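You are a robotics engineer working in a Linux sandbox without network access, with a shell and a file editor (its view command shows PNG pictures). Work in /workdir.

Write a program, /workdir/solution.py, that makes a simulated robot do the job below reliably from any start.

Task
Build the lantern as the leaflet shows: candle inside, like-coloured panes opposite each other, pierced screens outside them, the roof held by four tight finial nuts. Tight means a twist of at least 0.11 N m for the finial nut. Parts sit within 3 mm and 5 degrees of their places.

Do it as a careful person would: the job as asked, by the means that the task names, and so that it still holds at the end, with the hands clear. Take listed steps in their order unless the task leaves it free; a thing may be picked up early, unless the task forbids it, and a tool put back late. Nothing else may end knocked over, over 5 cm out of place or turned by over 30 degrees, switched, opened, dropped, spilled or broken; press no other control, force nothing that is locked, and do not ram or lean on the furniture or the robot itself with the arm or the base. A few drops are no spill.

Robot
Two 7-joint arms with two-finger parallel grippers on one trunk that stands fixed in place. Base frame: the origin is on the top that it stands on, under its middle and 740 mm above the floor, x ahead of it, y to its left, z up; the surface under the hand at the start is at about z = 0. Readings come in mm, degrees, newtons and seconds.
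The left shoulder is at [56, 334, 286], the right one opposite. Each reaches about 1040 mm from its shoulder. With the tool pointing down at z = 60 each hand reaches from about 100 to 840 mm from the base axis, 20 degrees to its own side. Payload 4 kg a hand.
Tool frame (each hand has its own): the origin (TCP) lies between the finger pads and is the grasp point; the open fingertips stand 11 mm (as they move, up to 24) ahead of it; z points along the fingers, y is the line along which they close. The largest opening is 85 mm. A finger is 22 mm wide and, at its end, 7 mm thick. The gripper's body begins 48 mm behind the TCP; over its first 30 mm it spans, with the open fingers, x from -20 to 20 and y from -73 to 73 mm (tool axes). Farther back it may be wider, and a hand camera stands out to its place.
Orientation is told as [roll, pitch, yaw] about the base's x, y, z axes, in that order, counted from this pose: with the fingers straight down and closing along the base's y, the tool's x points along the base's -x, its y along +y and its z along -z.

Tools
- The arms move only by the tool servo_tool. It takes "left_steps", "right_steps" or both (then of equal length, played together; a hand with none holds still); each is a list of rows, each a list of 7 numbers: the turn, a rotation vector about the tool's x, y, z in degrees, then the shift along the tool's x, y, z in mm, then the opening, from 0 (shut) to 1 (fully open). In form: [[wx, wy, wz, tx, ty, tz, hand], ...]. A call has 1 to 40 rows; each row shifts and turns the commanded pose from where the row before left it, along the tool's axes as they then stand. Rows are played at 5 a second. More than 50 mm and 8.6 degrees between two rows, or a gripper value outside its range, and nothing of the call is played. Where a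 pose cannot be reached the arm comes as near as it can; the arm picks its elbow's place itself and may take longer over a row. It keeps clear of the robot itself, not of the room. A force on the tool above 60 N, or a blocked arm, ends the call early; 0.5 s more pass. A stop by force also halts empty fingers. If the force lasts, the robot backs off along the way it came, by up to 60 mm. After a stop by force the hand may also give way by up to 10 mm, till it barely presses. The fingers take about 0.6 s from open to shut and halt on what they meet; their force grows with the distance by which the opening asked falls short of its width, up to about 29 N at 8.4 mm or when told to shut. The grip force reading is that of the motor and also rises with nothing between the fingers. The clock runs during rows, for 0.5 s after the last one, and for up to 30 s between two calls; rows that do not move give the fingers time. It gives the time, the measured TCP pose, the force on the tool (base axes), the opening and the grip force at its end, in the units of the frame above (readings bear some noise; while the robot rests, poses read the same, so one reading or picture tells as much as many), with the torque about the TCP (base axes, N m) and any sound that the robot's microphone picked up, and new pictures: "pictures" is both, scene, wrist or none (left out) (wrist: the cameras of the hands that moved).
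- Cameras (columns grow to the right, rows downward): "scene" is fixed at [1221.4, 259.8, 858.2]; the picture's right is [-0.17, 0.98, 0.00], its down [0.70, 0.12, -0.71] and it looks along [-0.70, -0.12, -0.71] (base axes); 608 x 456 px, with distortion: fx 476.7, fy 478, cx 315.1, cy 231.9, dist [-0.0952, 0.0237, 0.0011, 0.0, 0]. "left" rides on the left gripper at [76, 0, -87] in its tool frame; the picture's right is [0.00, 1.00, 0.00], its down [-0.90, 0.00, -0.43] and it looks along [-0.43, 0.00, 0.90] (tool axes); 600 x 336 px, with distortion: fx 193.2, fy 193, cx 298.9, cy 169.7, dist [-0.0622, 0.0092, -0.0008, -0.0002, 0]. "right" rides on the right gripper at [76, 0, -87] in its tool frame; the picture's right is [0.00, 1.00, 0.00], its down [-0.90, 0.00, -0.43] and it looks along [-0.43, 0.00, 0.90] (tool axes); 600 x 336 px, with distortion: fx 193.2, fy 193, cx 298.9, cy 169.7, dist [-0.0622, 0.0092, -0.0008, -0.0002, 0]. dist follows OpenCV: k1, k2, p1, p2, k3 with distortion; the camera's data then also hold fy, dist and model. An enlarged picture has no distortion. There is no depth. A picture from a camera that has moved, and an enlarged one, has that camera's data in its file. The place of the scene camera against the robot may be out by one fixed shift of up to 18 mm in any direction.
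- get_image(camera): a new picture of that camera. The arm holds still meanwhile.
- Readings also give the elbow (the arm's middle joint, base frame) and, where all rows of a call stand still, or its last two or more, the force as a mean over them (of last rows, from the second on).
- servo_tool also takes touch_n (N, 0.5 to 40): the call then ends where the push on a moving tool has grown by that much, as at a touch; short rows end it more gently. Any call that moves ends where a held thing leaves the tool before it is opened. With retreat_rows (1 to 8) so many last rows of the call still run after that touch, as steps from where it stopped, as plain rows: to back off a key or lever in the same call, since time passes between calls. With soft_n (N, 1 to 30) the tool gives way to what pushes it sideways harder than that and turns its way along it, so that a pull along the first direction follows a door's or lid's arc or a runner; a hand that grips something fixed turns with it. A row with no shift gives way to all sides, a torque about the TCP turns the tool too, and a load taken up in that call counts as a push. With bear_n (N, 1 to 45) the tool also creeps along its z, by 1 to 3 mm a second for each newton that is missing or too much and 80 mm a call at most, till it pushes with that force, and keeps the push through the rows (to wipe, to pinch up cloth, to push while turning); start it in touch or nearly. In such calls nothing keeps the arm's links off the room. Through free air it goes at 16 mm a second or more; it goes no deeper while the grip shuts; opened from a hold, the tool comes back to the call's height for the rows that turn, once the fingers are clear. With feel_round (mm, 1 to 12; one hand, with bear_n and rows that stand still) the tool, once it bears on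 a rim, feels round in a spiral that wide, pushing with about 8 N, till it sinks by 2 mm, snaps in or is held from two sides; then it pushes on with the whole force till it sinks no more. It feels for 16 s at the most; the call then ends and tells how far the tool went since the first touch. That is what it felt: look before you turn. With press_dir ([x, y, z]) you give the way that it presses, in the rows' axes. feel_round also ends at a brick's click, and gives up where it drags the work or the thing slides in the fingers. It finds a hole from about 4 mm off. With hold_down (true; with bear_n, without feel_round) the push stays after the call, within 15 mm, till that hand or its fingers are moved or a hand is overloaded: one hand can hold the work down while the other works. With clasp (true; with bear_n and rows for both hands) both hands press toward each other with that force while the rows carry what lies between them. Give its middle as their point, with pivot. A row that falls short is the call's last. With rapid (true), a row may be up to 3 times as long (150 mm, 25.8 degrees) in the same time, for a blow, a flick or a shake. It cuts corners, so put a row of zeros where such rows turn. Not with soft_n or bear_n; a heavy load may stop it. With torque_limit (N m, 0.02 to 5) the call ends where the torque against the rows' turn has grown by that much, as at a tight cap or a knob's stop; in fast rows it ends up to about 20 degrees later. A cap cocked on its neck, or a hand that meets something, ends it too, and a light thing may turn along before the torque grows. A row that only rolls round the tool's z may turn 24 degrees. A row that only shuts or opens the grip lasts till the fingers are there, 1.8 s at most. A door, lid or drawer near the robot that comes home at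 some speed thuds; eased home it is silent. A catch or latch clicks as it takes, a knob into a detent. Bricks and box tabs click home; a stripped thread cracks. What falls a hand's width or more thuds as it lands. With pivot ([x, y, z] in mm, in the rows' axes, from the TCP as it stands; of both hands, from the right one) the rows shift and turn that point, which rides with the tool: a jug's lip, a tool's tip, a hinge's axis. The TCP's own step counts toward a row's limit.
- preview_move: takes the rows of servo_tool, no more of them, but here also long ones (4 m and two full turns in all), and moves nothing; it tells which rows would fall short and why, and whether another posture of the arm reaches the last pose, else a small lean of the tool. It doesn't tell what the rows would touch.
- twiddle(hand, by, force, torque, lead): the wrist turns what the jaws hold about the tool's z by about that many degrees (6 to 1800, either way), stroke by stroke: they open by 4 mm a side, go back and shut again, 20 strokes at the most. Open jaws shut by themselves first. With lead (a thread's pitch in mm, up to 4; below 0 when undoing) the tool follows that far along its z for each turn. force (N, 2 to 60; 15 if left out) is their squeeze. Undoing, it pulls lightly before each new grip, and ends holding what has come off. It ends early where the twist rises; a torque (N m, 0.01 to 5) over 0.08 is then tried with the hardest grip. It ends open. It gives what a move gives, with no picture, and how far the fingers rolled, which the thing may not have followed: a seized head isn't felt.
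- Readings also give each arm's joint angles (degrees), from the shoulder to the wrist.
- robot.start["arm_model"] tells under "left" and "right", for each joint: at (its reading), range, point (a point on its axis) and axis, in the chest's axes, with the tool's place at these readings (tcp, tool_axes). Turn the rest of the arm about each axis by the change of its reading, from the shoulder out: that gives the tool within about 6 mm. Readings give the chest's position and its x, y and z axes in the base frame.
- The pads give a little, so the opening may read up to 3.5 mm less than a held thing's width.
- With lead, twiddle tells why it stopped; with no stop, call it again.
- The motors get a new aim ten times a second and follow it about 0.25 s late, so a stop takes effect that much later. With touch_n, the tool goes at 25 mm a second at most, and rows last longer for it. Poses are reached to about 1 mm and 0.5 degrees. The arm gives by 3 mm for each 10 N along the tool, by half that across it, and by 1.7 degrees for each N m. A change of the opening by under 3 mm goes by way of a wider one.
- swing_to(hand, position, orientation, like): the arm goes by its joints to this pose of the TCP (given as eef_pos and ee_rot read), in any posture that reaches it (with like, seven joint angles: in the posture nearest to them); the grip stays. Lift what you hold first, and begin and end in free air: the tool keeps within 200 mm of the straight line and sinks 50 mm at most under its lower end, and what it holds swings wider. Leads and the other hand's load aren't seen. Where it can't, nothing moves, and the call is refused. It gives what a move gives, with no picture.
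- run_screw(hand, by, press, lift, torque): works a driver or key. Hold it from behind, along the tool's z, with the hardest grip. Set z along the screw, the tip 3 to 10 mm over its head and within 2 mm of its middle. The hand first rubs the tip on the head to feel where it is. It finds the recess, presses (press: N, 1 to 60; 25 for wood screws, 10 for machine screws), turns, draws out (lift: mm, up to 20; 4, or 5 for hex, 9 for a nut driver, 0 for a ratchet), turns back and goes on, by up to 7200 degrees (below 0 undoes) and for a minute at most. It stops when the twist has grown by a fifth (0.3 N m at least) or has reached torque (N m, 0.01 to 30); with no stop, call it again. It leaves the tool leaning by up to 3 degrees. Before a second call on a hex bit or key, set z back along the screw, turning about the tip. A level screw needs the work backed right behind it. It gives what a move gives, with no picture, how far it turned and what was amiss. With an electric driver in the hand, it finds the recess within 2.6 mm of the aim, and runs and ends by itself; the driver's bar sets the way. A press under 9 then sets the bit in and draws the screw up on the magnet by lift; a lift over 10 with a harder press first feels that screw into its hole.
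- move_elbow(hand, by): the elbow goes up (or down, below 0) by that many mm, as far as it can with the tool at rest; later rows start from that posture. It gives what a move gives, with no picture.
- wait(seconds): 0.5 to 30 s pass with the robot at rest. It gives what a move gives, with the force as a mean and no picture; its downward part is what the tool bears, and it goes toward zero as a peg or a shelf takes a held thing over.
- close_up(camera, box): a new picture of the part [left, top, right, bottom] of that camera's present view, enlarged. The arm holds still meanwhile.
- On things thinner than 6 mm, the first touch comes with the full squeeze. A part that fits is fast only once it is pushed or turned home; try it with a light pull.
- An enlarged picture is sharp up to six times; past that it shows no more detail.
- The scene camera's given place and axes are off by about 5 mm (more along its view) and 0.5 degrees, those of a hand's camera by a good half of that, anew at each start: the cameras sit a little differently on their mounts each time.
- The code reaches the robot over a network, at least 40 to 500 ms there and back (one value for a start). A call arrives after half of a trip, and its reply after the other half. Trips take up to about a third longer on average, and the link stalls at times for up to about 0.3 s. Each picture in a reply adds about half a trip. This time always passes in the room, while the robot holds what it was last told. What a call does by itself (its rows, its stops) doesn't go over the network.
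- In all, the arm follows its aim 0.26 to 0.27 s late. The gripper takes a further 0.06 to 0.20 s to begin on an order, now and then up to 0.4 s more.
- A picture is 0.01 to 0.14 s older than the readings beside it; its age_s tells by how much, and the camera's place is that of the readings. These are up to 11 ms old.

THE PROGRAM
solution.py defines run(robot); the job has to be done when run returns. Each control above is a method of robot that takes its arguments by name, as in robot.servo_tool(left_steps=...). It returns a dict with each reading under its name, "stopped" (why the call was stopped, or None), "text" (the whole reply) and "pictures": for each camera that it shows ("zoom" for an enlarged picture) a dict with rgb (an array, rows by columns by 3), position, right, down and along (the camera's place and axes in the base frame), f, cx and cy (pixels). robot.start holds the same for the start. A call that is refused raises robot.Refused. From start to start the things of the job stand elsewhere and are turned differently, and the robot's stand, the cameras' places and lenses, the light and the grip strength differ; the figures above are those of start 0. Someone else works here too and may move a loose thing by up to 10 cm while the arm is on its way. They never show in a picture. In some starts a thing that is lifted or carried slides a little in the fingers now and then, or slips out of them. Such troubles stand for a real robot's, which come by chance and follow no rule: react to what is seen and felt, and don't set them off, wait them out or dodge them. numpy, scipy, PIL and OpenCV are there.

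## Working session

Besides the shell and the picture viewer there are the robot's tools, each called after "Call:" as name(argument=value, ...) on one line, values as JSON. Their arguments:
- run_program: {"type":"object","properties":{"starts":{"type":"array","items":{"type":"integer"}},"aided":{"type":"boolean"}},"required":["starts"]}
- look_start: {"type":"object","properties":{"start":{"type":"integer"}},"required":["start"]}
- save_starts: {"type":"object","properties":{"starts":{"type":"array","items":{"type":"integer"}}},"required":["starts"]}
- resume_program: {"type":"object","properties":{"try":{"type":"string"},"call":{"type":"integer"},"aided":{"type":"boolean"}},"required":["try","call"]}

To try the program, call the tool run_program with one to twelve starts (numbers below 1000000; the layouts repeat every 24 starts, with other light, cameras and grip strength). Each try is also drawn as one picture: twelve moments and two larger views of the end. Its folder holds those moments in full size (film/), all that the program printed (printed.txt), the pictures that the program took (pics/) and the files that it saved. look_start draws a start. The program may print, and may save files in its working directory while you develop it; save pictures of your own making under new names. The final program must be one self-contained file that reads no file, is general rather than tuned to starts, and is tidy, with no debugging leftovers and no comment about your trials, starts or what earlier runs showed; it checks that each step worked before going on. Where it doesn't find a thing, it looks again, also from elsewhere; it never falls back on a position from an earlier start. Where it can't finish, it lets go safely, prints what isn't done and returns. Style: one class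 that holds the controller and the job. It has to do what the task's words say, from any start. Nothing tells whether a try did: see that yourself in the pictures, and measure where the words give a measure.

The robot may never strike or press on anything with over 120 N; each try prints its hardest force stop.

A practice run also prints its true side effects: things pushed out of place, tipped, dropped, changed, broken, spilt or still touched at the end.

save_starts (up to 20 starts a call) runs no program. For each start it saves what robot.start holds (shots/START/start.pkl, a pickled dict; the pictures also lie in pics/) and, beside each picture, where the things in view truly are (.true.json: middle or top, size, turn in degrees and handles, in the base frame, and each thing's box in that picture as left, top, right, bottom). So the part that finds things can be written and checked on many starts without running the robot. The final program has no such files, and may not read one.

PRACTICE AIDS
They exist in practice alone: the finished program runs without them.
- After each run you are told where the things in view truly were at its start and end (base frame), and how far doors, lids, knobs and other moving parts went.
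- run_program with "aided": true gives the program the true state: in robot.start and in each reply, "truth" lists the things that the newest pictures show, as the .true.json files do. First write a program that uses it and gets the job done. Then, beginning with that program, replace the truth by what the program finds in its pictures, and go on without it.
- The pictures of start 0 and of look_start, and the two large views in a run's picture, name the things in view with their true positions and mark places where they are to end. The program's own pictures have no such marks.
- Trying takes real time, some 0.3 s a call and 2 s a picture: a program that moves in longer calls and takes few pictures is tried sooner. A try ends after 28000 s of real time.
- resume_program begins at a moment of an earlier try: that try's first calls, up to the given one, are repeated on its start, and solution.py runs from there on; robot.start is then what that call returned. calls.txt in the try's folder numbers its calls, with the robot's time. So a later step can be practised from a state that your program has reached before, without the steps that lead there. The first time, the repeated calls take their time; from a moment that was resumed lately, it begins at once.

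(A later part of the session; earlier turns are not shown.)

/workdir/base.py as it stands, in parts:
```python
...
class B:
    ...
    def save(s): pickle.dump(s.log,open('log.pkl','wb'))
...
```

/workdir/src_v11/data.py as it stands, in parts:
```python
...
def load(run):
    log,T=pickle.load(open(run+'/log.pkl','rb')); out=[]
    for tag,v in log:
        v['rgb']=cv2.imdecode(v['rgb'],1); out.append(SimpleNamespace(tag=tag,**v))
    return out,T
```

View /workdir/pics/in044b.png

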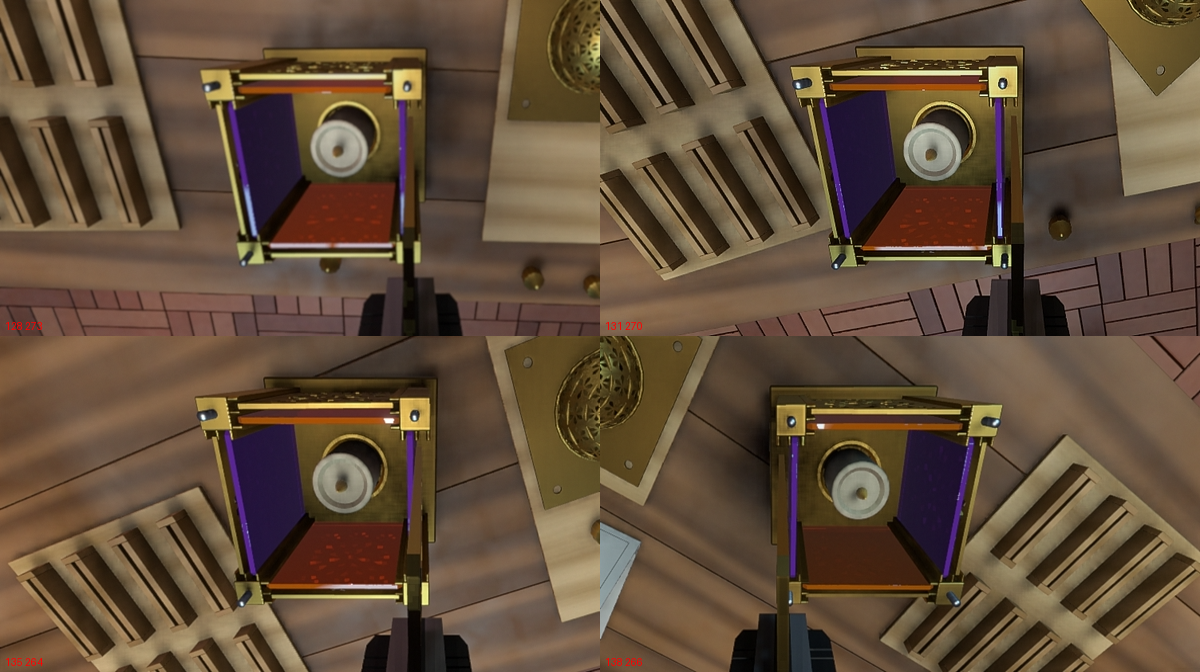

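Call:
run_program(starts=[140,141,142,143,144,145,146,147,148,149,150,151])

```text
start 140: the program ran to its end; ended at 1681 s after 476 calls; force stops 0; side effects: none; picture: runs/045_start140/film.png
truly, at the start (base frame, mm): lantern frame middle [466.0, 46.0, 80.0], turned -72.0 degrees; pierced screen middle [257.0, -236.0, 70.0], turned -44.0 degrees; pierced screen middle [293.0, -198.0, 70.0], turned -44.0 degrees; pierced screen middle [329.0, -161.0, 70.0], turned -44.0 degrees; pierced screen middle [365.0, -123.0, 70.0], turned -44.0 degrees; orange pane middle [164.0, -145.0, 70.0], turned -44.0 degrees; purple pane middle [200.0, -107.0, 70.0], turned -44.0 degrees; orange pane middle [236.0, -70.0, 70.0], turned -44.0 degrees; purple pane middle [272.0, -32.0, 70.0], turned -44.0 degrees; pillar candle middle [785.0, 368.0, 43.0], turned -132.0 degrees; lantern roof middle [554.0, 248.0, 48.0], turned -63.0 degrees; finial nut middle [666.0, 62.0, 23.0], turned 130.0 degrees; finial nut middle [745.0, 140.0, 23.0], turned 26.0 degrees; finial nut middle [714.0, 214.0, 23.0], turned -31.0 degrees; finial nut middle [858.0, 261.0, 15.0], turned -116.0 degrees; lantern leaflet middle [455.0, 497.0, 133.0], turned 32.0 degrees
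truly, at the end (base frame, mm): lantern frame middle [466.0, 45.0, 80.0], turned -73.0 degrees; pierced screen middle [521.0, 63.0, 80.0], turned -73.0 degrees; pierced screen middle [483.0, -10.0, 80.0], turned -163.0 degrees; pierced screen middle [411.0, 29.0, 80.0], turned -73.0 degrees; pierced screen middle [449.0, 100.0, 80.0], turned -162.0 degrees; orange pane middle [481.0, -3.0, 80.0], turned -163.0 degrees; purple pane middle [514.0, 59.0, 80.0], turned -73.0 degrees; orange pane middle [451.0, 93.0, 80.0], turned -163.0 degrees; purple pane middle [418.0, 30.0, 80.0], turned -73.0 degrees; pillar candle middle [467.0, 44.0, 61.0], turned 145.0 degrees; lantern roof middle [466.0, 45.0, 186.0], turned -73.0 degrees; finial nut middle [398.0, 81.0, 164.0], turned 63.0 degrees; finial nut middle [430.0, -22.0, 164.0], turned -57.0 degrees; finial nut middle [533.0, 9.0, 164.0], turned -175.0 degrees; lantern leaflet middle [455.0, 497.0, 133.0], turned 32.0 degrees; lantern sheet board middle [264.0, -135.0, 15.0], turned 46.0 degrees
the candle: the candle has been moved
the candle: the candle slid in the fingers
The lantern is built.

start 141: the program ran to its end; ended at 1569 s after 429 calls; force stops 0; side effects: none; picture: runs/045_start141/film.png
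truly, at the start (base frame, mm): lantern frame middle [491.0, 35.0, 80.0], turned -70.0 degrees; pierced screen middle [268.0, -246.0, 70.0], turned -49.0 degrees; pierced screen middle [307.0, -212.0, 70.0], turned -49.0 degrees; pierced screen middle [347.0, -178.0, 70.0], turned -49.0 degrees; pierced screen middle [386.0, -144.0, 70.0], turned -49.0 degrees; orange pane middle [184.0, -147.0, 70.0], turned -49.0 degrees; purple pane middle [223.0, -113.0, 70.0], turned -49.0 degrees; orange pane middle [263.0, -79.0, 70.0], turned -49.0 degrees; purple pane middle [302.0, -45.0, 70.0], turned -49.0 degrees; pillar candle middle [617.0, 361.0, 51.0], turned -172.0 degrees; lantern roof middle [573.0, 233.0, 48.0], turned -135.0 degrees; finial nut middle [697.0, 49.0, 15.0], turned -172.0 degrees; finial nut middle [759.0, 107.0, 15.0], turned 43.0 degrees; finial nut middle [701.0, 243.0, 23.0], turned 119.0 degrees; finial nut middle [772.0, 321.0, 15.0], turned 89.0 degrees; lantern leaflet middle [477.0, 486.0, 133.0], turned 58.0 degrees
truly, at the end (base frame, mm): lantern frame middle [491.0, 35.0, 80.0], turned -71.0 degrees; pierced screen middle [547.0, 54.0, 80.0], turned -71.0 degrees; pierced screen middle [510.0, -20.0, 80.0], turned -161.0 degrees; pierced screen middle [436.0, 16.0, 80.0], turned -71.0 degrees; pierced screen middle [473.0, 89.0, 80.0], turned -161.0 degrees; orange pane middle [507.0, -14.0, 80.0], turned -161.0 degrees; purple pane middle [540.0, 51.0, 80.0], turned -71.0 degrees; purple pane middle [443.0, 19.0, 80.0], turned -71.0 degrees; pillar candle middle [491.0, 36.0, 61.0], turned 177.0 degrees; lantern roof middle [491.0, 36.0, 186.0], turned -162.0 degrees; finial nut middle [458.0, -33.0, 164.0], turned 176.0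 degrees; finial nut middle [560.0, 1.0, 164.0], turned 97.0 degrees; finial nut middle [525.0, 104.0, 164.0], turned 106.0 degrees; finial nut middle [423.0, 69.0, 164.0], turned 118.0 degrees; lantern leaflet middle [477.0, 486.0, 133.0], turned 58.0 degrees; lantern sheet board middle [285.0, -145.0, 15.0], turned 41.0 degrees
The lantern is built.

start 142: the program ran to its end; ended at 1549 s after 438 calls; force stops 0; side effects: none; picture: runs/045_start142/film.png
truly, at the start (base frame, mm): lantern frame middle [425.0, 25.0, 80.0], turned 65.0 degrees; pierced screen middle [269.0, -240.0, 70.0], turned -45.0 degrees; pierced screen middle [306.0, -203.0, 70.0], turned -45.0 degrees; pierced screen middle [343.0, -166.0, 70.0], turned -45.0 degrees; pierced screen middle [380.0, -129.0, 70.0], turned -45.0 degrees; orange pane middle [178.0, -147.0, 70.0], turned -45.0 degrees; purple pane middle [215.0, -110.0, 70.0], turned -45.0 degrees; orange pane middle [252.0, -74.0, 70.0], turned -45.0 degrees; purple pane middle [289.0, -37.0, 70.0], turned -45.0 degrees; pillar candle middle [784.0, 405.0, 22.0], turned -52.0 degrees; lantern roof middle [578.0, 241.0, 48.0], turned 44.0 degrees; finial nut middle [621.0, 32.0, 15.0], turned -116.0 degrees; finial nut middle [719.0, 229.0, 23.0], turned -87.0 degrees; finial nut middle [770.0, 120.0, 15.0], turned -121.0 degrees; finial nut middle [777.0, 287.0, 23.0], turned 93.0 degrees; lantern sheet board middle [279.0, -138.0, 15.0], turned 45.0 degrees
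truly, at the end (base frame, mm): lantern frame middle [423.0, 25.0, 80.0], turned 64.0 degrees; pierced screen middle [449.0, 78.0, 80.0], turned 154.0 degrees; pierced screen middle [475.0, -1.0, 80.0], turned -116.0 degrees; pierced screen middle [397.0, -28.0, 80.0], turned 153.0 degrees; pierced screen middle [372.0, 51.0, 80.0], turned -116.0 degrees; orange pane middle [468.0, 2.0, 80.0], turned -116.0 degrees; purple pane middle [445.0, 71.0, 80.0], turned 154.0 degrees; orange pane middle [378.0, 47.0, 80.0], turned -116.0 degrees; purple pane middle [400.0, -21.0, 80.0], turned 153.0 degrees; pillar candle middle [423.0, 24.0, 61.0], turned -108.0 degrees; lantern roof middle [423.0, 26.0, 186.0], turned 64.0 degrees; finial nut middle [399.0, 97.0, 164.0], turned -104.0 degrees; finial nut middle [447.0, -47.0, 164.0], turned -97.0 degrees; finial nut middle [495.0, 49.0, 164.0], turned -72.0 degrees; finial nut middle [351.0, 1.0, 164.0], turned 111.0 degrees; lantern leaflet middle [457.0, 476.0, 133.0], turned 48.0 degrees
The lantern is built.

start 143: the program ran to its end; ended at 1486 s after 409 calls; force stops 0; side effects: none; picture: runs/045_start143/film.png
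truly, at the start (base frame, mm): lantern frame middle [484.0, -5.0, 80.0], turned 90.0 degrees; pierced screen middle [280.0, -240.0, 70.0], turned -40.0 degrees; pierced screen middle [313.0, -201.0, 70.0], turned -40.0 degrees; pierced screen middle [347.0, -161.0, 70.0], turned -40.0 degrees; pierced screen middle [381.0, -122.0, 70.0], turned -40.0 degrees; orange pane middle [181.0, -155.0, 70.0], turned -40.0 degrees; purple pane middle [215.0, -115.0, 70.0], turned -40.0 degrees; orange pane middle [249.0, -76.0, 70.0], turned -40.0 degrees; purple pane middle [283.0, -36.0, 70.0], turned -40.0 degrees; pillar candle middle [714.0, 387.0, 43.0], turned -113.0 degrees; lantern roof middle [557.0, 237.0, 48.0], turned -139.0 degrees; finial nut middle [600.0, 144.0, 23.0], turned -54.0 degrees; finial nut middle [707.0, 37.0, 15.0], turned -108.0 degrees; finial nut middle [710.0, 132.0, 23.0], turned -13.0 degrees; finial nut middle [815.0, 242.0, 15.0], turned 157.0 degrees; lantern roof board middle [623.0, 221.0, 4.0], turned 41.0 degrees
truly, at the end (base frame, mm): lantern frame middle [484.0, -5.0, 80.0], turned 91.0 degrees; pierced screen middle [542.0, -4.0, 80.0], turned -89.0 degrees; pierced screen middle [484.0, -62.0, 80.0], turned -179.0 degrees; pierced screen middle [426.0, -5.0, 80.0], turned -89.0 degrees; pierced screen middle [483.0, 54.0, 80.0], turned -179.0 degrees; orange pane middle [485.0, -56.0, 80.0], turned -179.0 degrees; purple pane middle [535.0, -4.0, 80.0], turned -89.0 degrees; purple pane middle [433.0, -4.0, 80.0], turned -89.0 degrees; pillar candle middle [484.0, -5.0, 61.0], turned -143.0 degrees; lantern roof middle [485.0, -5.0, 186.0], turned -180.0 degrees; finial nut middle [537.0, 50.0, 164.0], turned -46.0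 degrees; finial nut middle [429.0, 49.0, 164.0], turned 171.0 degrees; finial nut middle [430.0, -59.0, 164.0], turned -33.0 degrees; finial nut middle [538.0, -58.0, 164.0], turned 116.0 degrees; lantern leaflet middle [469.0, 468.0, 133.0], turned 51.0 degrees; lantern sheet board middle [278.0, -143.0, 15.0], turned 48.0 degrees
The lantern is built.

start 144: the program ran to its end; ended at 1565 s after 450 calls; force stops 0; side effects: none; picture: runs/045_start144/film.png
truly, at the start (base frame, mm): lantern frame middle [372.0, 148.0, 80.0], turned -17.0 degrees; pierced screen middle [281.0, -242.0, 70.0], turned -42.0 degrees; pierced screen middle [316.0, -203.0, 70.0], turned -42.0 degrees; pierced screen middle [351.0, -164.0, 70.0], turned -42.0 degrees; pierced screen middle [386.0, -126.0, 70.0], turned -42.0 degrees; orange pane middle [185.0, -154.0, 70.0], turned -42.0 degrees; purple pane middle [220.0, -115.0, 70.0], turned -42.0 degrees; orange pane middle [255.0, -77.0, 70.0], turned -42.0 degrees; purple pane middle [290.0, -38.0, 70.0], turned -42.0 degrees; pillar candle middle [726.0, 308.0, 51.0], turned -8.0 degrees; lantern roof middle [572.0, 276.0, 48.0], turned -139.0 degrees; finial nut middle [558.0, 141.0, 15.0], turned 70.0 degrees; finial nut middle [603.0, 2.0, 15.0], turned -34.0 degrees; finial nut middle [755.0, 163.0, 23.0], turned 25.0 degrees; finial nut middle [785.0, 102.0, 15.0], turned 142.0 degrees; lantern sheet board middle [286.0, -139.0, 15.0], turned 48.0 degrees
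truly, at the end (base frame, mm): lantern frame middle [372.0, 150.0, 80.0], turned -20.0 degrees; pierced screen middle [392.0, 204.0, 80.0], turned 160.0 degrees; pierced screen middle [426.0, 130.0, 80.0], turned -110.0 degrees; pierced screen middle [353.0, 95.0, 80.0], turned 160.0 degrees; pierced screen middle [317.0, 169.0, 80.0], turned -110.0 degrees; orange pane middle [421.0, 132.0, 80.0], turned -110.0 degrees; purple pane middle [389.0, 198.0, 80.0], turned 160.0 degrees; orange pane middle [325.0, 167.0, 80.0], turned -110.0 degrees; purple pane middle [355.0, 102.0, 80.0], turned 160.0 degrees; pillar candle middle [372.0, 149.0, 61.0], turned -58.0 degrees; lantern roof middle [373.0, 149.0, 186.0], turned -110.0 degrees; finial nut middle [340.0, 219.0, 164.0], turned 87.0 degrees; finial nut middle [405.0, 81.0, 164.0], turned -27.0 degrees; finial nut middle [303.0, 117.0, 164.0], turned -17.0 degrees; finial nut middle [441.0, 182.0, 164.0], turned -135.0 degrees; lantern leaflet middle [498.0, 502.0, 133.0], turned 52.0 degrees
nut 4: the nut has been moved
The lantern is built.

start 145: the program ran to its end; ended at 1879 s after 515 calls; force stops 0; side effects: none; picture: runs/045_start145/film.png
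truly, at the start (base frame, mm): lantern frame middle [374.0, 62.0, 80.0], turned 142.0 degrees; pierced screen middle [269.0, -240.0, 70.0], turned -45.0 degrees; pierced screen middle [306.0, -203.0, 70.0], turned -45.0 degrees; pierced screen middle [343.0, -166.0, 70.0], turned -45.0 degrees; pierced screen middle [380.0, -129.0, 70.0], turned -45.0 degrees; orange pane middle [178.0, -147.0, 70.0], turned -45.0 degrees; purple pane middle [215.0, -110.0, 70.0], turned -45.0 degrees; orange pane middle [252.0, -74.0, 70.0], turned -45.0 degrees; purple pane middle [289.0, -37.0, 70.0], turned -45.0 degrees; pillar candle middle [724.0, 387.0, 43.0], turned 26.0 degrees; lantern roof middle [584.0, 252.0, 48.0], turned -139.0 degrees; finial nut middle [621.0, 148.0, 23.0], turned -164.0 degrees; finial nut middle [777.0, 107.0, 10.0], turned 125.0 degrees; finial nut middle [720.0, 251.0, 23.0], turned 136.0 degrees; finial nut middle [831.0, 285.0, 15.0], turned -144.0 degrees; lantern sheet board middle [279.0, -138.0, 15.0], turned 45.0 degrees
truly, at the end (base frame, mm): lantern frame middle [372.0, 61.0, 80.0], turned 141.0 degrees; pierced screen middle [408.0, 106.0, 80.0], turned -39.0 degrees; pierced screen middle [417.0, 25.0, 80.0], turned -129.0 degrees; pierced screen middle [336.0, 16.0, 80.0], turned -39.0 degrees; pierced screen middle [328.0, 99.0, 80.0], turned -129.0 degrees; orange pane middle [411.0, 29.0, 80.0], turned -129.0 degrees; purple pane middle [405.0, 101.0, 80.0], turned -39.0 degrees; purple pane middle [340.0, 22.0, 80.0], turned -39.0 degrees; pillar candle middle [371.0, 61.0, 61.0], turned -23.0 degrees; lantern roof middle [373.0, 60.0, 186.0], turned -129.0 degrees; finial nut middle [365.0, 137.0, 164.0], turned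 -162.0 degrees; finial nut middle [297.0, 54.0, 164.0], turned 132.0 degrees; finial nut middle [380.0, -15.0, 164.0], turned 114.0 degrees; finial nut middle [448.0, 69.0, 164.0], turned 152.0 degrees; lantern leaflet middle [487.0, 484.0, 133.0], turned 36.0 degrees; lantern sheet board middle [278.0, -140.0, 15.0], turned 45.0 degrees
nut 3: the nut slipped out of the fingers
nut 3: the nut has been moved
The lantern is built.

start 146: the program ran to its end; ended at 1538 s after 419 calls; force stops 0; side effects: none; picture: runs/045_start146/film.png
truly, at the start (base frame, mm): lantern frame middle [361.0, 145.0, 80.0], turned -149.0 degrees; pierced screen middle [255.0, -233.0, 70.0], turned -53.0 degrees; pierced screen middle [296.0, -201.0, 70.0], turned -53.0 degrees; pierced screen middle [338.0, -170.0, 70.0], turned -53.0 degrees; pierced screen middle [379.0, -138.0, 70.0], turned -53.0 degrees; orange pane middle [177.0, -129.0, 70.0], turned -53.0 degrees; purple pane middle [218.0, -97.0, 70.0], turned -53.0 degrees; orange pane middle [260.0, -66.0, 70.0], turned -53.0 degrees; purple pane middle [301.0, -34.0, 70.0], turned -53.0 degrees; pillar candle middle [692.0, 426.0, 22.0], turned -42.0 degrees; lantern roof middle [562.0, 237.0, 48.0], turned -131.0 degrees; finial nut middle [717.0, 60.0, 15.0], turned 168.0 degrees; finial nut middle [700.0, 132.0, 23.0], turned -173.0 degrees; finial nut middle [689.0, 225.0, 23.0], turned -125.0 degrees; finial nut middle [786.0, 129.0, 15.0], turned -117.0 degrees; lantern sheet board middle [278.0, -133.0, 15.0], turned 37.0 degrees
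truly, at the end (base frame, mm): lantern frame middle [359.0, 144.0, 80.0], turned -150.0 degrees; pierced screen middle [410.0, 173.0, 80.0], turned -60.0 degrees; pierced screen middle [389.0, 94.0, 80.0], turned -150.0 degrees; pierced screen middle [309.0, 115.0, 80.0], turned -60.0 degrees; pierced screen middle [330.0, 195.0, 80.0], turned -150.0 degrees; orange pane middle [385.0, 101.0, 80.0], turned -150.0 degrees; purple pane middle [403.0, 170.0, 80.0], turned -60.0 degrees; orange pane middle [334.0, 188.0, 80.0], turned -150.0 degrees; purple pane middle [316.0, 119.0, 80.0], turned -60.0 degrees; pillar candle middle [359.0, 143.0, 61.0], turned -104.0 degrees; lantern roof middle [359.0, 145.0, 186.0], turned -150.0 degrees; finial nut middle [286.0, 164.0, 164.0], turned 166.0 degrees; finial nut middle [340.0, 70.0, 164.0], turned -172.0 degrees; finial nut middle [379.0, 218.0, 164.0], turned -141.0 degrees; finial nut middle [433.0, 124.0, 164.0], turned -134.0 degrees; lantern leaflet middle [469.0, 519.0, 133.0], turned 37.0 degrees
The lantern is built.

start 147: the program ran to its end; ended at 1489 s after 417 calls; force stops 0; side effects: none; picture: runs/045_start147/film.png
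truly, at the start (base frame, mm): lantern frame middle [503.0, -29.0, 80.0], turned -153.0 degrees; pierced screen middle [266.0, -231.0, 70.0], turned -45.0 degrees; pierced screen middle [303.0, -194.0, 70.0], turned -45.0 degrees; pierced screen middle [340.0, -158.0, 70.0], turned -45.0 degrees; pierced screen middle [376.0, -121.0, 70.0], turned -45.0 degrees; orange pane middle [175.0, -138.0, 70.0], turned -45.0 degrees; purple pane middle [212.0, -101.0, 70.0], turned -45.0 degrees; orange pane middle [249.0, -65.0, 70.0], turned -45.0 degrees; purple pane middle [285.0, -28.0, 70.0], turned -45.0 degrees; pillar candle middle [746.0, 437.0, 22.0], turned -59.0 degrees; lantern roof middle [587.0, 257.0, 48.0], turned -143.0 degrees; finial nut middle [470.0, 160.0, 15.0], turned -19.0 degrees; finial nut middle [658.0, 118.0, 23.0], turned 50.0 degrees; finial nut middle [763.0, 170.0, 23.0], turned 95.0 degrees; finial nut middle [711.0, 268.0, 23.0], turned 108.0 degrees; lantern sheet board middle [276.0, -129.0, 15.0], turned 45.0 degrees
truly, at the end (base frame, mm): lantern frame middle [502.0, -29.0, 80.0], turned -154.0 degrees; pierced screen middle [554.0, -4.0, 80.0], turned -64.0 degrees; pierced screen middle [528.0, -82.0, 80.0], turned -154.0 degrees; pierced screen middle [451.0, -55.0, 80.0], turned -64.0 degrees; pierced screen middle [476.0, 22.0, 80.0], turned -154.0 degrees; orange pane middle [524.0, -75.0, 80.0], turned -154.0 degrees; purple pane middle [548.0, -7.0, 80.0], turned -64.0 degrees; orange pane middle [479.0, 17.0, 80.0], turned -154.0 degrees; purple pane middle [457.0, -51.0, 80.0], turned -64.0 degrees; lantern roof middle [502.0, -30.0, 186.0], turned -154.0 degrees; finial nut middle [527.0, 43.0, 164.0], turned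 -4.0 degrees; finial nut middle [478.0, -102.0, 164.0], turned 46.0 degrees; finial nut middle [575.0, -54.0, 164.0], turned 110.0 degrees; finial nut middle [430.0, -5.0, 164.0], turned 79.0 degrees; lantern leaflet middle [514.0, 493.0, 133.0], turned 44.0 degrees; lantern sheet board middle [274.0, -131.0, 15.0], turned 44.0 degrees
The lantern is built.

start 148: the program ran to its end; ended at 1499 s after 416 calls; force stops 0; side effects: none; picture: runs/045_start148/film.png
truly, at the start (base frame, mm): lantern frame middle [355.0, 122.0, 80.0], turned -1.0 degrees; pierced screen middle [226.0, -207.0, 70.0], turned -41.0 degrees; pierced screen middle [260.0, -168.0, 70.0], turned -41.0 degrees; pierced screen middle [294.0, -128.0, 70.0], turned -41.0 degrees; pierced screen middle [328.0, -89.0, 70.0], turned -41.0 degrees; orange pane middle [128.0, -120.0, 70.0], turned -41.0 degrees; purple pane middle [163.0, -81.0, 70.0], turned -41.0 degrees; orange pane middle [197.0, -42.0, 70.0], turned -41.0 degrees; purple pane middle [231.0, -3.0, 70.0], turned -41.0 degrees; pillar candle middle [747.0, 410.0, 22.0], turned 129.0 degrees; lantern roof middle [535.0, 264.0, 48.0], turned 14.0 degrees; finial nut middle [500.0, -19.0, 15.0], turned -126.0 degrees; finial nut middle [695.0, 93.0, 15.0], turned -139.0 degrees; finial nut middle [676.0, 198.0, 23.0], turned 17.0 degrees; finial nut middle [757.0, 177.0, 15.0], turned 29.0 degrees; lantern roof board middle [602.0, 280.0, 4.0], turned 43.0 degrees
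truly, at the end (base frame, mm): lantern frame middle [355.0, 122.0, 80.0], turned 0.0 degrees; pierced screen middle [413.0, 121.0, 80.0], turned -91.0 degrees; pierced screen middle [354.0, 64.0, 80.0], turned 179.0 degrees; pierced screen middle [297.0, 122.0, 80.0], turned -90.0 degrees; orange pane middle [406.0, 121.0, 80.0], turned -90.0 degrees; purple pane middle [354.0, 71.0, 80.0], turned 180.0 degrees; pillar candle middle [355.0, 123.0, 61.0], turned 98.0 degrees; lantern roof middle [354.0, 122.0, 186.0], turned 0.0 degrees; finial nut middle [301.0, 176.0, 164.0], turned -98.0 degrees; finial nut middle [300.0, 68.0, 164.0], turned -169.0 degrees; finial nut middle [408.0, 67.0, 164.0], turned 0.0 degrees; finial nut middle [409.0, 175.0, 164.0], turned 58.0 degrees; lantern leaflet middle [417.0, 526.0, 133.0], turned 47.0 degrees; lantern roof board middle [602.0, 280.0, 4.0], turned 43.0 degrees
nut 4: the nut has been moved
The lantern is built.

start 149: the program ran to its end; ended at 1573 s after 433 calls; force stops 0; side effects: none; picture: runs/045_start149/film.png
truly, at the start (base frame, mm): lantern frame middle [422.0, 49.0, 80.0], turned -104.0 degrees; pierced screen middle [187.0, -180.0, 70.0], turned -43.0 degrees; pierced screen middle [223.0, -142.0, 70.0], turned -43.0 degrees; pierced screen middle [259.0, -104.0, 70.0], turned -43.0 degrees; pierced screen middle [294.0, -67.0, 70.0], turned -43.0 degrees; orange pane middle [94.0, -90.0, 70.0], turned -43.0 degrees; purple pane middle [129.0, -52.0, 70.0], turned -43.0 degrees; orange pane middle [165.0, -15.0, 70.0], turned -43.0 degrees; purple pane middle [200.0, 23.0, 70.0], turned -43.0 degrees; pillar candle middle [563.0, 416.0, 51.0], turned -158.0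 degrees; lantern roof middle [502.0, 304.0, 48.0], turned -135.0 degrees; finial nut middle [549.0, 115.0, 11.0], turned 137.0 degrees; finial nut middle [622.0, 178.0, 23.0], turned 38.0 degrees; finial nut middle [682.0, 162.0, 15.0], turned 119.0 degrees; finial nut middle [716.0, 376.0, 15.0], turned -36.0 degrees; lantern roof board middle [569.0, 294.0, 4.0], turned 45.0 degrees
truly, at the end (base frame, mm): lantern frame middle [420.0, 50.0, 80.0], turned -104.0 degrees; pierced screen middle [434.0, 106.0, 80.0], turned 167.0 degrees; pierced screen middle [476.0, 36.0, 80.0], turned -103.0 degrees; pierced screen middle [407.0, -6.0, 80.0], turned 166.0 degrees; pierced screen middle [364.0, 63.0, 80.0], turned -104.0 degrees; orange pane middle [470.0, 38.0, 80.0], turned -104.0 degrees; purple pane middle [409.0, 0.0, 80.0], turned 167.0 degrees; pillar candle middle [420.0, 49.0, 61.0], turned 158.0 degrees; lantern roof middle [419.0, 49.0, 186.0], turned -103.0 degrees; finial nut middle [380.0, 115.0, 164.0], turned -32.0 degrees; finial nut middle [460.0, -15.0, 164.0], turned 0.0 degrees; finial nut middle [355.0, 10.0, 164.0], turned 67.0 degrees; finial nut middle [485.0, 90.0, 164.0], turned -14.0 degrees; lantern leaflet middle [404.0, 594.0, 133.0], turned 34.0 degrees; lantern roof board middle [569.0, 294.0, 4.0], turned 45.0 degrees
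nut 1: the nut slipped out of the fingers
The lantern is built.

start 150: the program ran to its end; ended at 1626 s after 462 calls; force stops 0; side effects: none; picture: runs/045_start150/film.png
truly, at the start (base frame, mm): lantern frame middle [373.0, 111.0, 80.0], turned -161.0 degrees; pierced screen middle [254.0, -237.0, 70.0], turned -50.0 degrees; pierced screen middle [294.0, -204.0, 70.0], turned -50.0 degrees; pierced screen middle [334.0, -171.0, 70.0], turned -50.0 degrees; pierced screen middle [375.0, -138.0, 70.0], turned -50.0 degrees; orange pane middle [172.0, -136.0, 70.0], turned -50.0 degrees; purple pane middle [212.0, -103.0, 70.0], turned -50.0 degrees; orange pane middle [252.0, -70.0, 70.0], turned -50.0 degrees; purple pane middle [293.0, -37.0, 70.0], turned -50.0 degrees; pillar candle middle [760.0, 387.0, 22.0], turned 130.0 degrees; lantern roof middle [618.0, 260.0, 48.0], turned 42.0 degrees; finial nut middle [605.0, 0.0, 15.0], turned 13.0 degrees; finial nut middle [681.0, 149.0, 23.0], turned -136.0 degrees; finial nut middle [769.0, 135.0, 15.0], turned 133.0 degrees; finial nut middle [847.0, 166.0, 15.0], turned 94.0 degrees; lantern leaflet middle [471.0, 487.0, 133.0], turned 57.0 degrees
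truly, at the end (base frame, mm): lantern frame middle [370.0, 112.0, 80.0], turned -161.0 degrees; pierced screen middle [425.0, 132.0, 80.0], turned -71.0 degrees; pierced screen middle [389.0, 58.0, 80.0], turned -161.0 degrees; pierced screen middle [316.0, 93.0, 80.0], turned -71.0 degrees; pierced screen middle [352.0, 166.0, 80.0], turned -161.0 degrees; orange pane middle [388.0, 64.0, 80.0], turned -161.0 degrees; purple pane middle [419.0, 129.0, 80.0], turned -71.0 degrees; orange pane middle [354.0, 160.0, 80.0], turned -161.0 degrees; purple pane middle [322.0, 96.0, 80.0], turned -71.0 degrees; pillar candle middle [371.0, 111.0, 61.0], turned -151.0 degrees; lantern roof middle [371.0, 112.0, 186.0], turned 19.0 degrees; finial nut middle [404.0, 181.0, 164.0], turned 28.0 degrees; finial nut middle [337.0, 43.0, 164.0], turned -155.0 degrees; finial nut middle [302.0, 145.0, 164.0], turned 138.0 degrees; finial nut middle [439.0, 79.0, 164.0], turned 47.0 degrees; lantern leaflet middle [471.0, 487.0, 133.0], turned 57.0 degrees
nut 3: the nut has been moved
The lantern is built.

start 151: the program ran to its end; ended at 1537 s after 411 calls; force stops 0; side effects: none; picture: runs/045_start151/film.png
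truly, at the start (base frame, mm): lantern frame middle [453.0, 42.0, 80.0], turned 18.0 degrees; pierced screen middle [222.0, -191.0, 70.0], turned -48.0 degrees; pierced screen middle [261.0, -156.0, 70.0], turned -48.0 degrees; pierced screen middle [300.0, -121.0, 70.0], turned -48.0 degrees; pierced screen middle [338.0, -87.0, 70.0], turned -48.0 degrees; orange pane middle [136.0, -94.0, 70.0], turned -48.0 degrees; purple pane middle [175.0, -59.0, 70.0], turned -48.0 degrees; orange pane middle [214.0, -24.0, 70.0], turned -48.0 degrees; purple pane middle [252.0, 11.0, 70.0], turned -48.0 degrees; pillar candle middle [695.0, 452.0, 22.0], turned -40.0 degrees; lantern roof middle [538.0, 273.0, 48.0], turned -136.0 degrees; finial nut middle [618.0, 91.0, 23.0], turned 24.0 degrees; finial nut middle [637.0, 143.0, 23.0], turned 173.0 degrees; finial nut middle [654.0, 233.0, 23.0], turned 24.0 degrees; finial nut middle [775.0, 325.0, 15.0], turned -1.0 degrees; lantern sheet board middle [238.0, -90.0, 15.0], turned 42.0 degrees
truly, at the end (base frame, mm): lantern frame middle [453.0, 42.0, 80.0], turned 18.0 degrees; pierced screen middle [508.0, 60.0, 80.0], turned -72.0 degrees; pierced screen middle [471.0, -13.0, 80.0], turned -162.0 degrees; pierced screen middle [398.0, 24.0, 80.0], turned -72.0 degrees; pierced screen middle [434.0, 97.0, 80.0], turned -162.0 degrees; orange pane middle [469.0, -6.0, 80.0], turned -162.0 degrees; purple pane middle [502.0, 58.0, 80.0], turned -72.0 degrees; orange pane middle [436.0, 90.0, 80.0], turned -162.0 degrees; purple pane middle [405.0, 27.0, 80.0], turned -72.0 degrees; pillar candle middle [454.0, 42.0, 61.0], turned 10.0 degrees; lantern roof middle [454.0, 41.0, 186.0], turned -162.0 degrees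; finial nut middle [385.0, 77.0, 164.0], turned 31.0 degrees; finial nut middle [419.0, -26.0, 164.0], turned 158.0 degrees; finial nut middle [487.0, 111.0, 164.0], turned 0.0 degrees; finial nut middle [521.0, 8.0, 164.0], turned -57.0 degrees; lantern leaflet middle [463.0, 523.0, 133.0], turned 44.0 degrees
The lantern is built.
```

```bash
cd /workdir && python3 - <<'E'
from PIL import Image, ImageDraw
import json,glob,numpy as np
F={140:(466,46),141:(491,35),142:(425,25),143:(484,-5),144:(372,148),145:(374,62),146:(361,145),147:(503,-29),148:(355,122),149:(422,49),150:(373,111),151:(453,42)}
E=Image.new('RGB',(534*4,400*3)); M=Image.new('RGB',(600*3,336*4))
for i,(s,f) in enumerate(F.items()):
    im=Image.open(f'runs/045_start{s}/film.png').crop((53,600,587,1000)); ImageDraw.Draw(im).text((5,385),str(s),fill='red'); E.paste(im,(534*(i%4),400*(i//4)))
    c=sorted(glob.glob(f'runs/045_start{s}/pics/*_zoom.json'))
    pos=np.array([json.load(open(p))['position'] for p in c],float)
    def purple(k):
        a=np.asarray(Image.open(c[k][:-5]+'.png').convert('RGB')).astype(int); return ((a[...,2]>a[...,1]+25)&(a[...,0]>a[...,1]+8)).mean()
    ok=[k for k in range(len(c)) if np.hypot(*(pos[k,:2]-f))<115 and abs(pos[k,2]-387)<14 and purple(k)>0.008]
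    k=max(ok)
    im=Image.open(c[k][:-5]+'.png').resize((600,336)); ImageDraw.Draw(im).text((5,320),f'{s} {c[k][-13:-10]}',fill='red'); M.paste(im,(600*(i%3),336*(i//3)))
E.save('pics/end045.png'); M.save('pics/in045.png')
im=Image.open('runs/045_start140/film.png'); print(im.size)
last=Image.open(sorted(glob.glob('runs/045_start140/film/*.png'))[-1]); print(last.size)
a=im.crop((0,600,im.size[0],im.size[1])); N=Image.new('RGB',(max(a.size[0],last.size[0]*2),a.size[1]+last.size[1]*2)); N.paste(a,(0,0)); N.paste(last.resize((last.size[0]*2,last.size[1]*2),Image.LANCZOS),(0,a.size[1])); N.save('pics/e140.png')
E
for s in $(seq 140 151); do cmp runs/045_start$s/solution.py solution.py; echo -n "$s:$(grep -c twiddle runs/045_start$s/calls.txt) "; done
```

```text
(1280, 1000)
(640, 400)
140:12 141:12 142:12 143:12 144:12 145:12 146:12 147:12 148:12 149:12 150:12 151:12 
```

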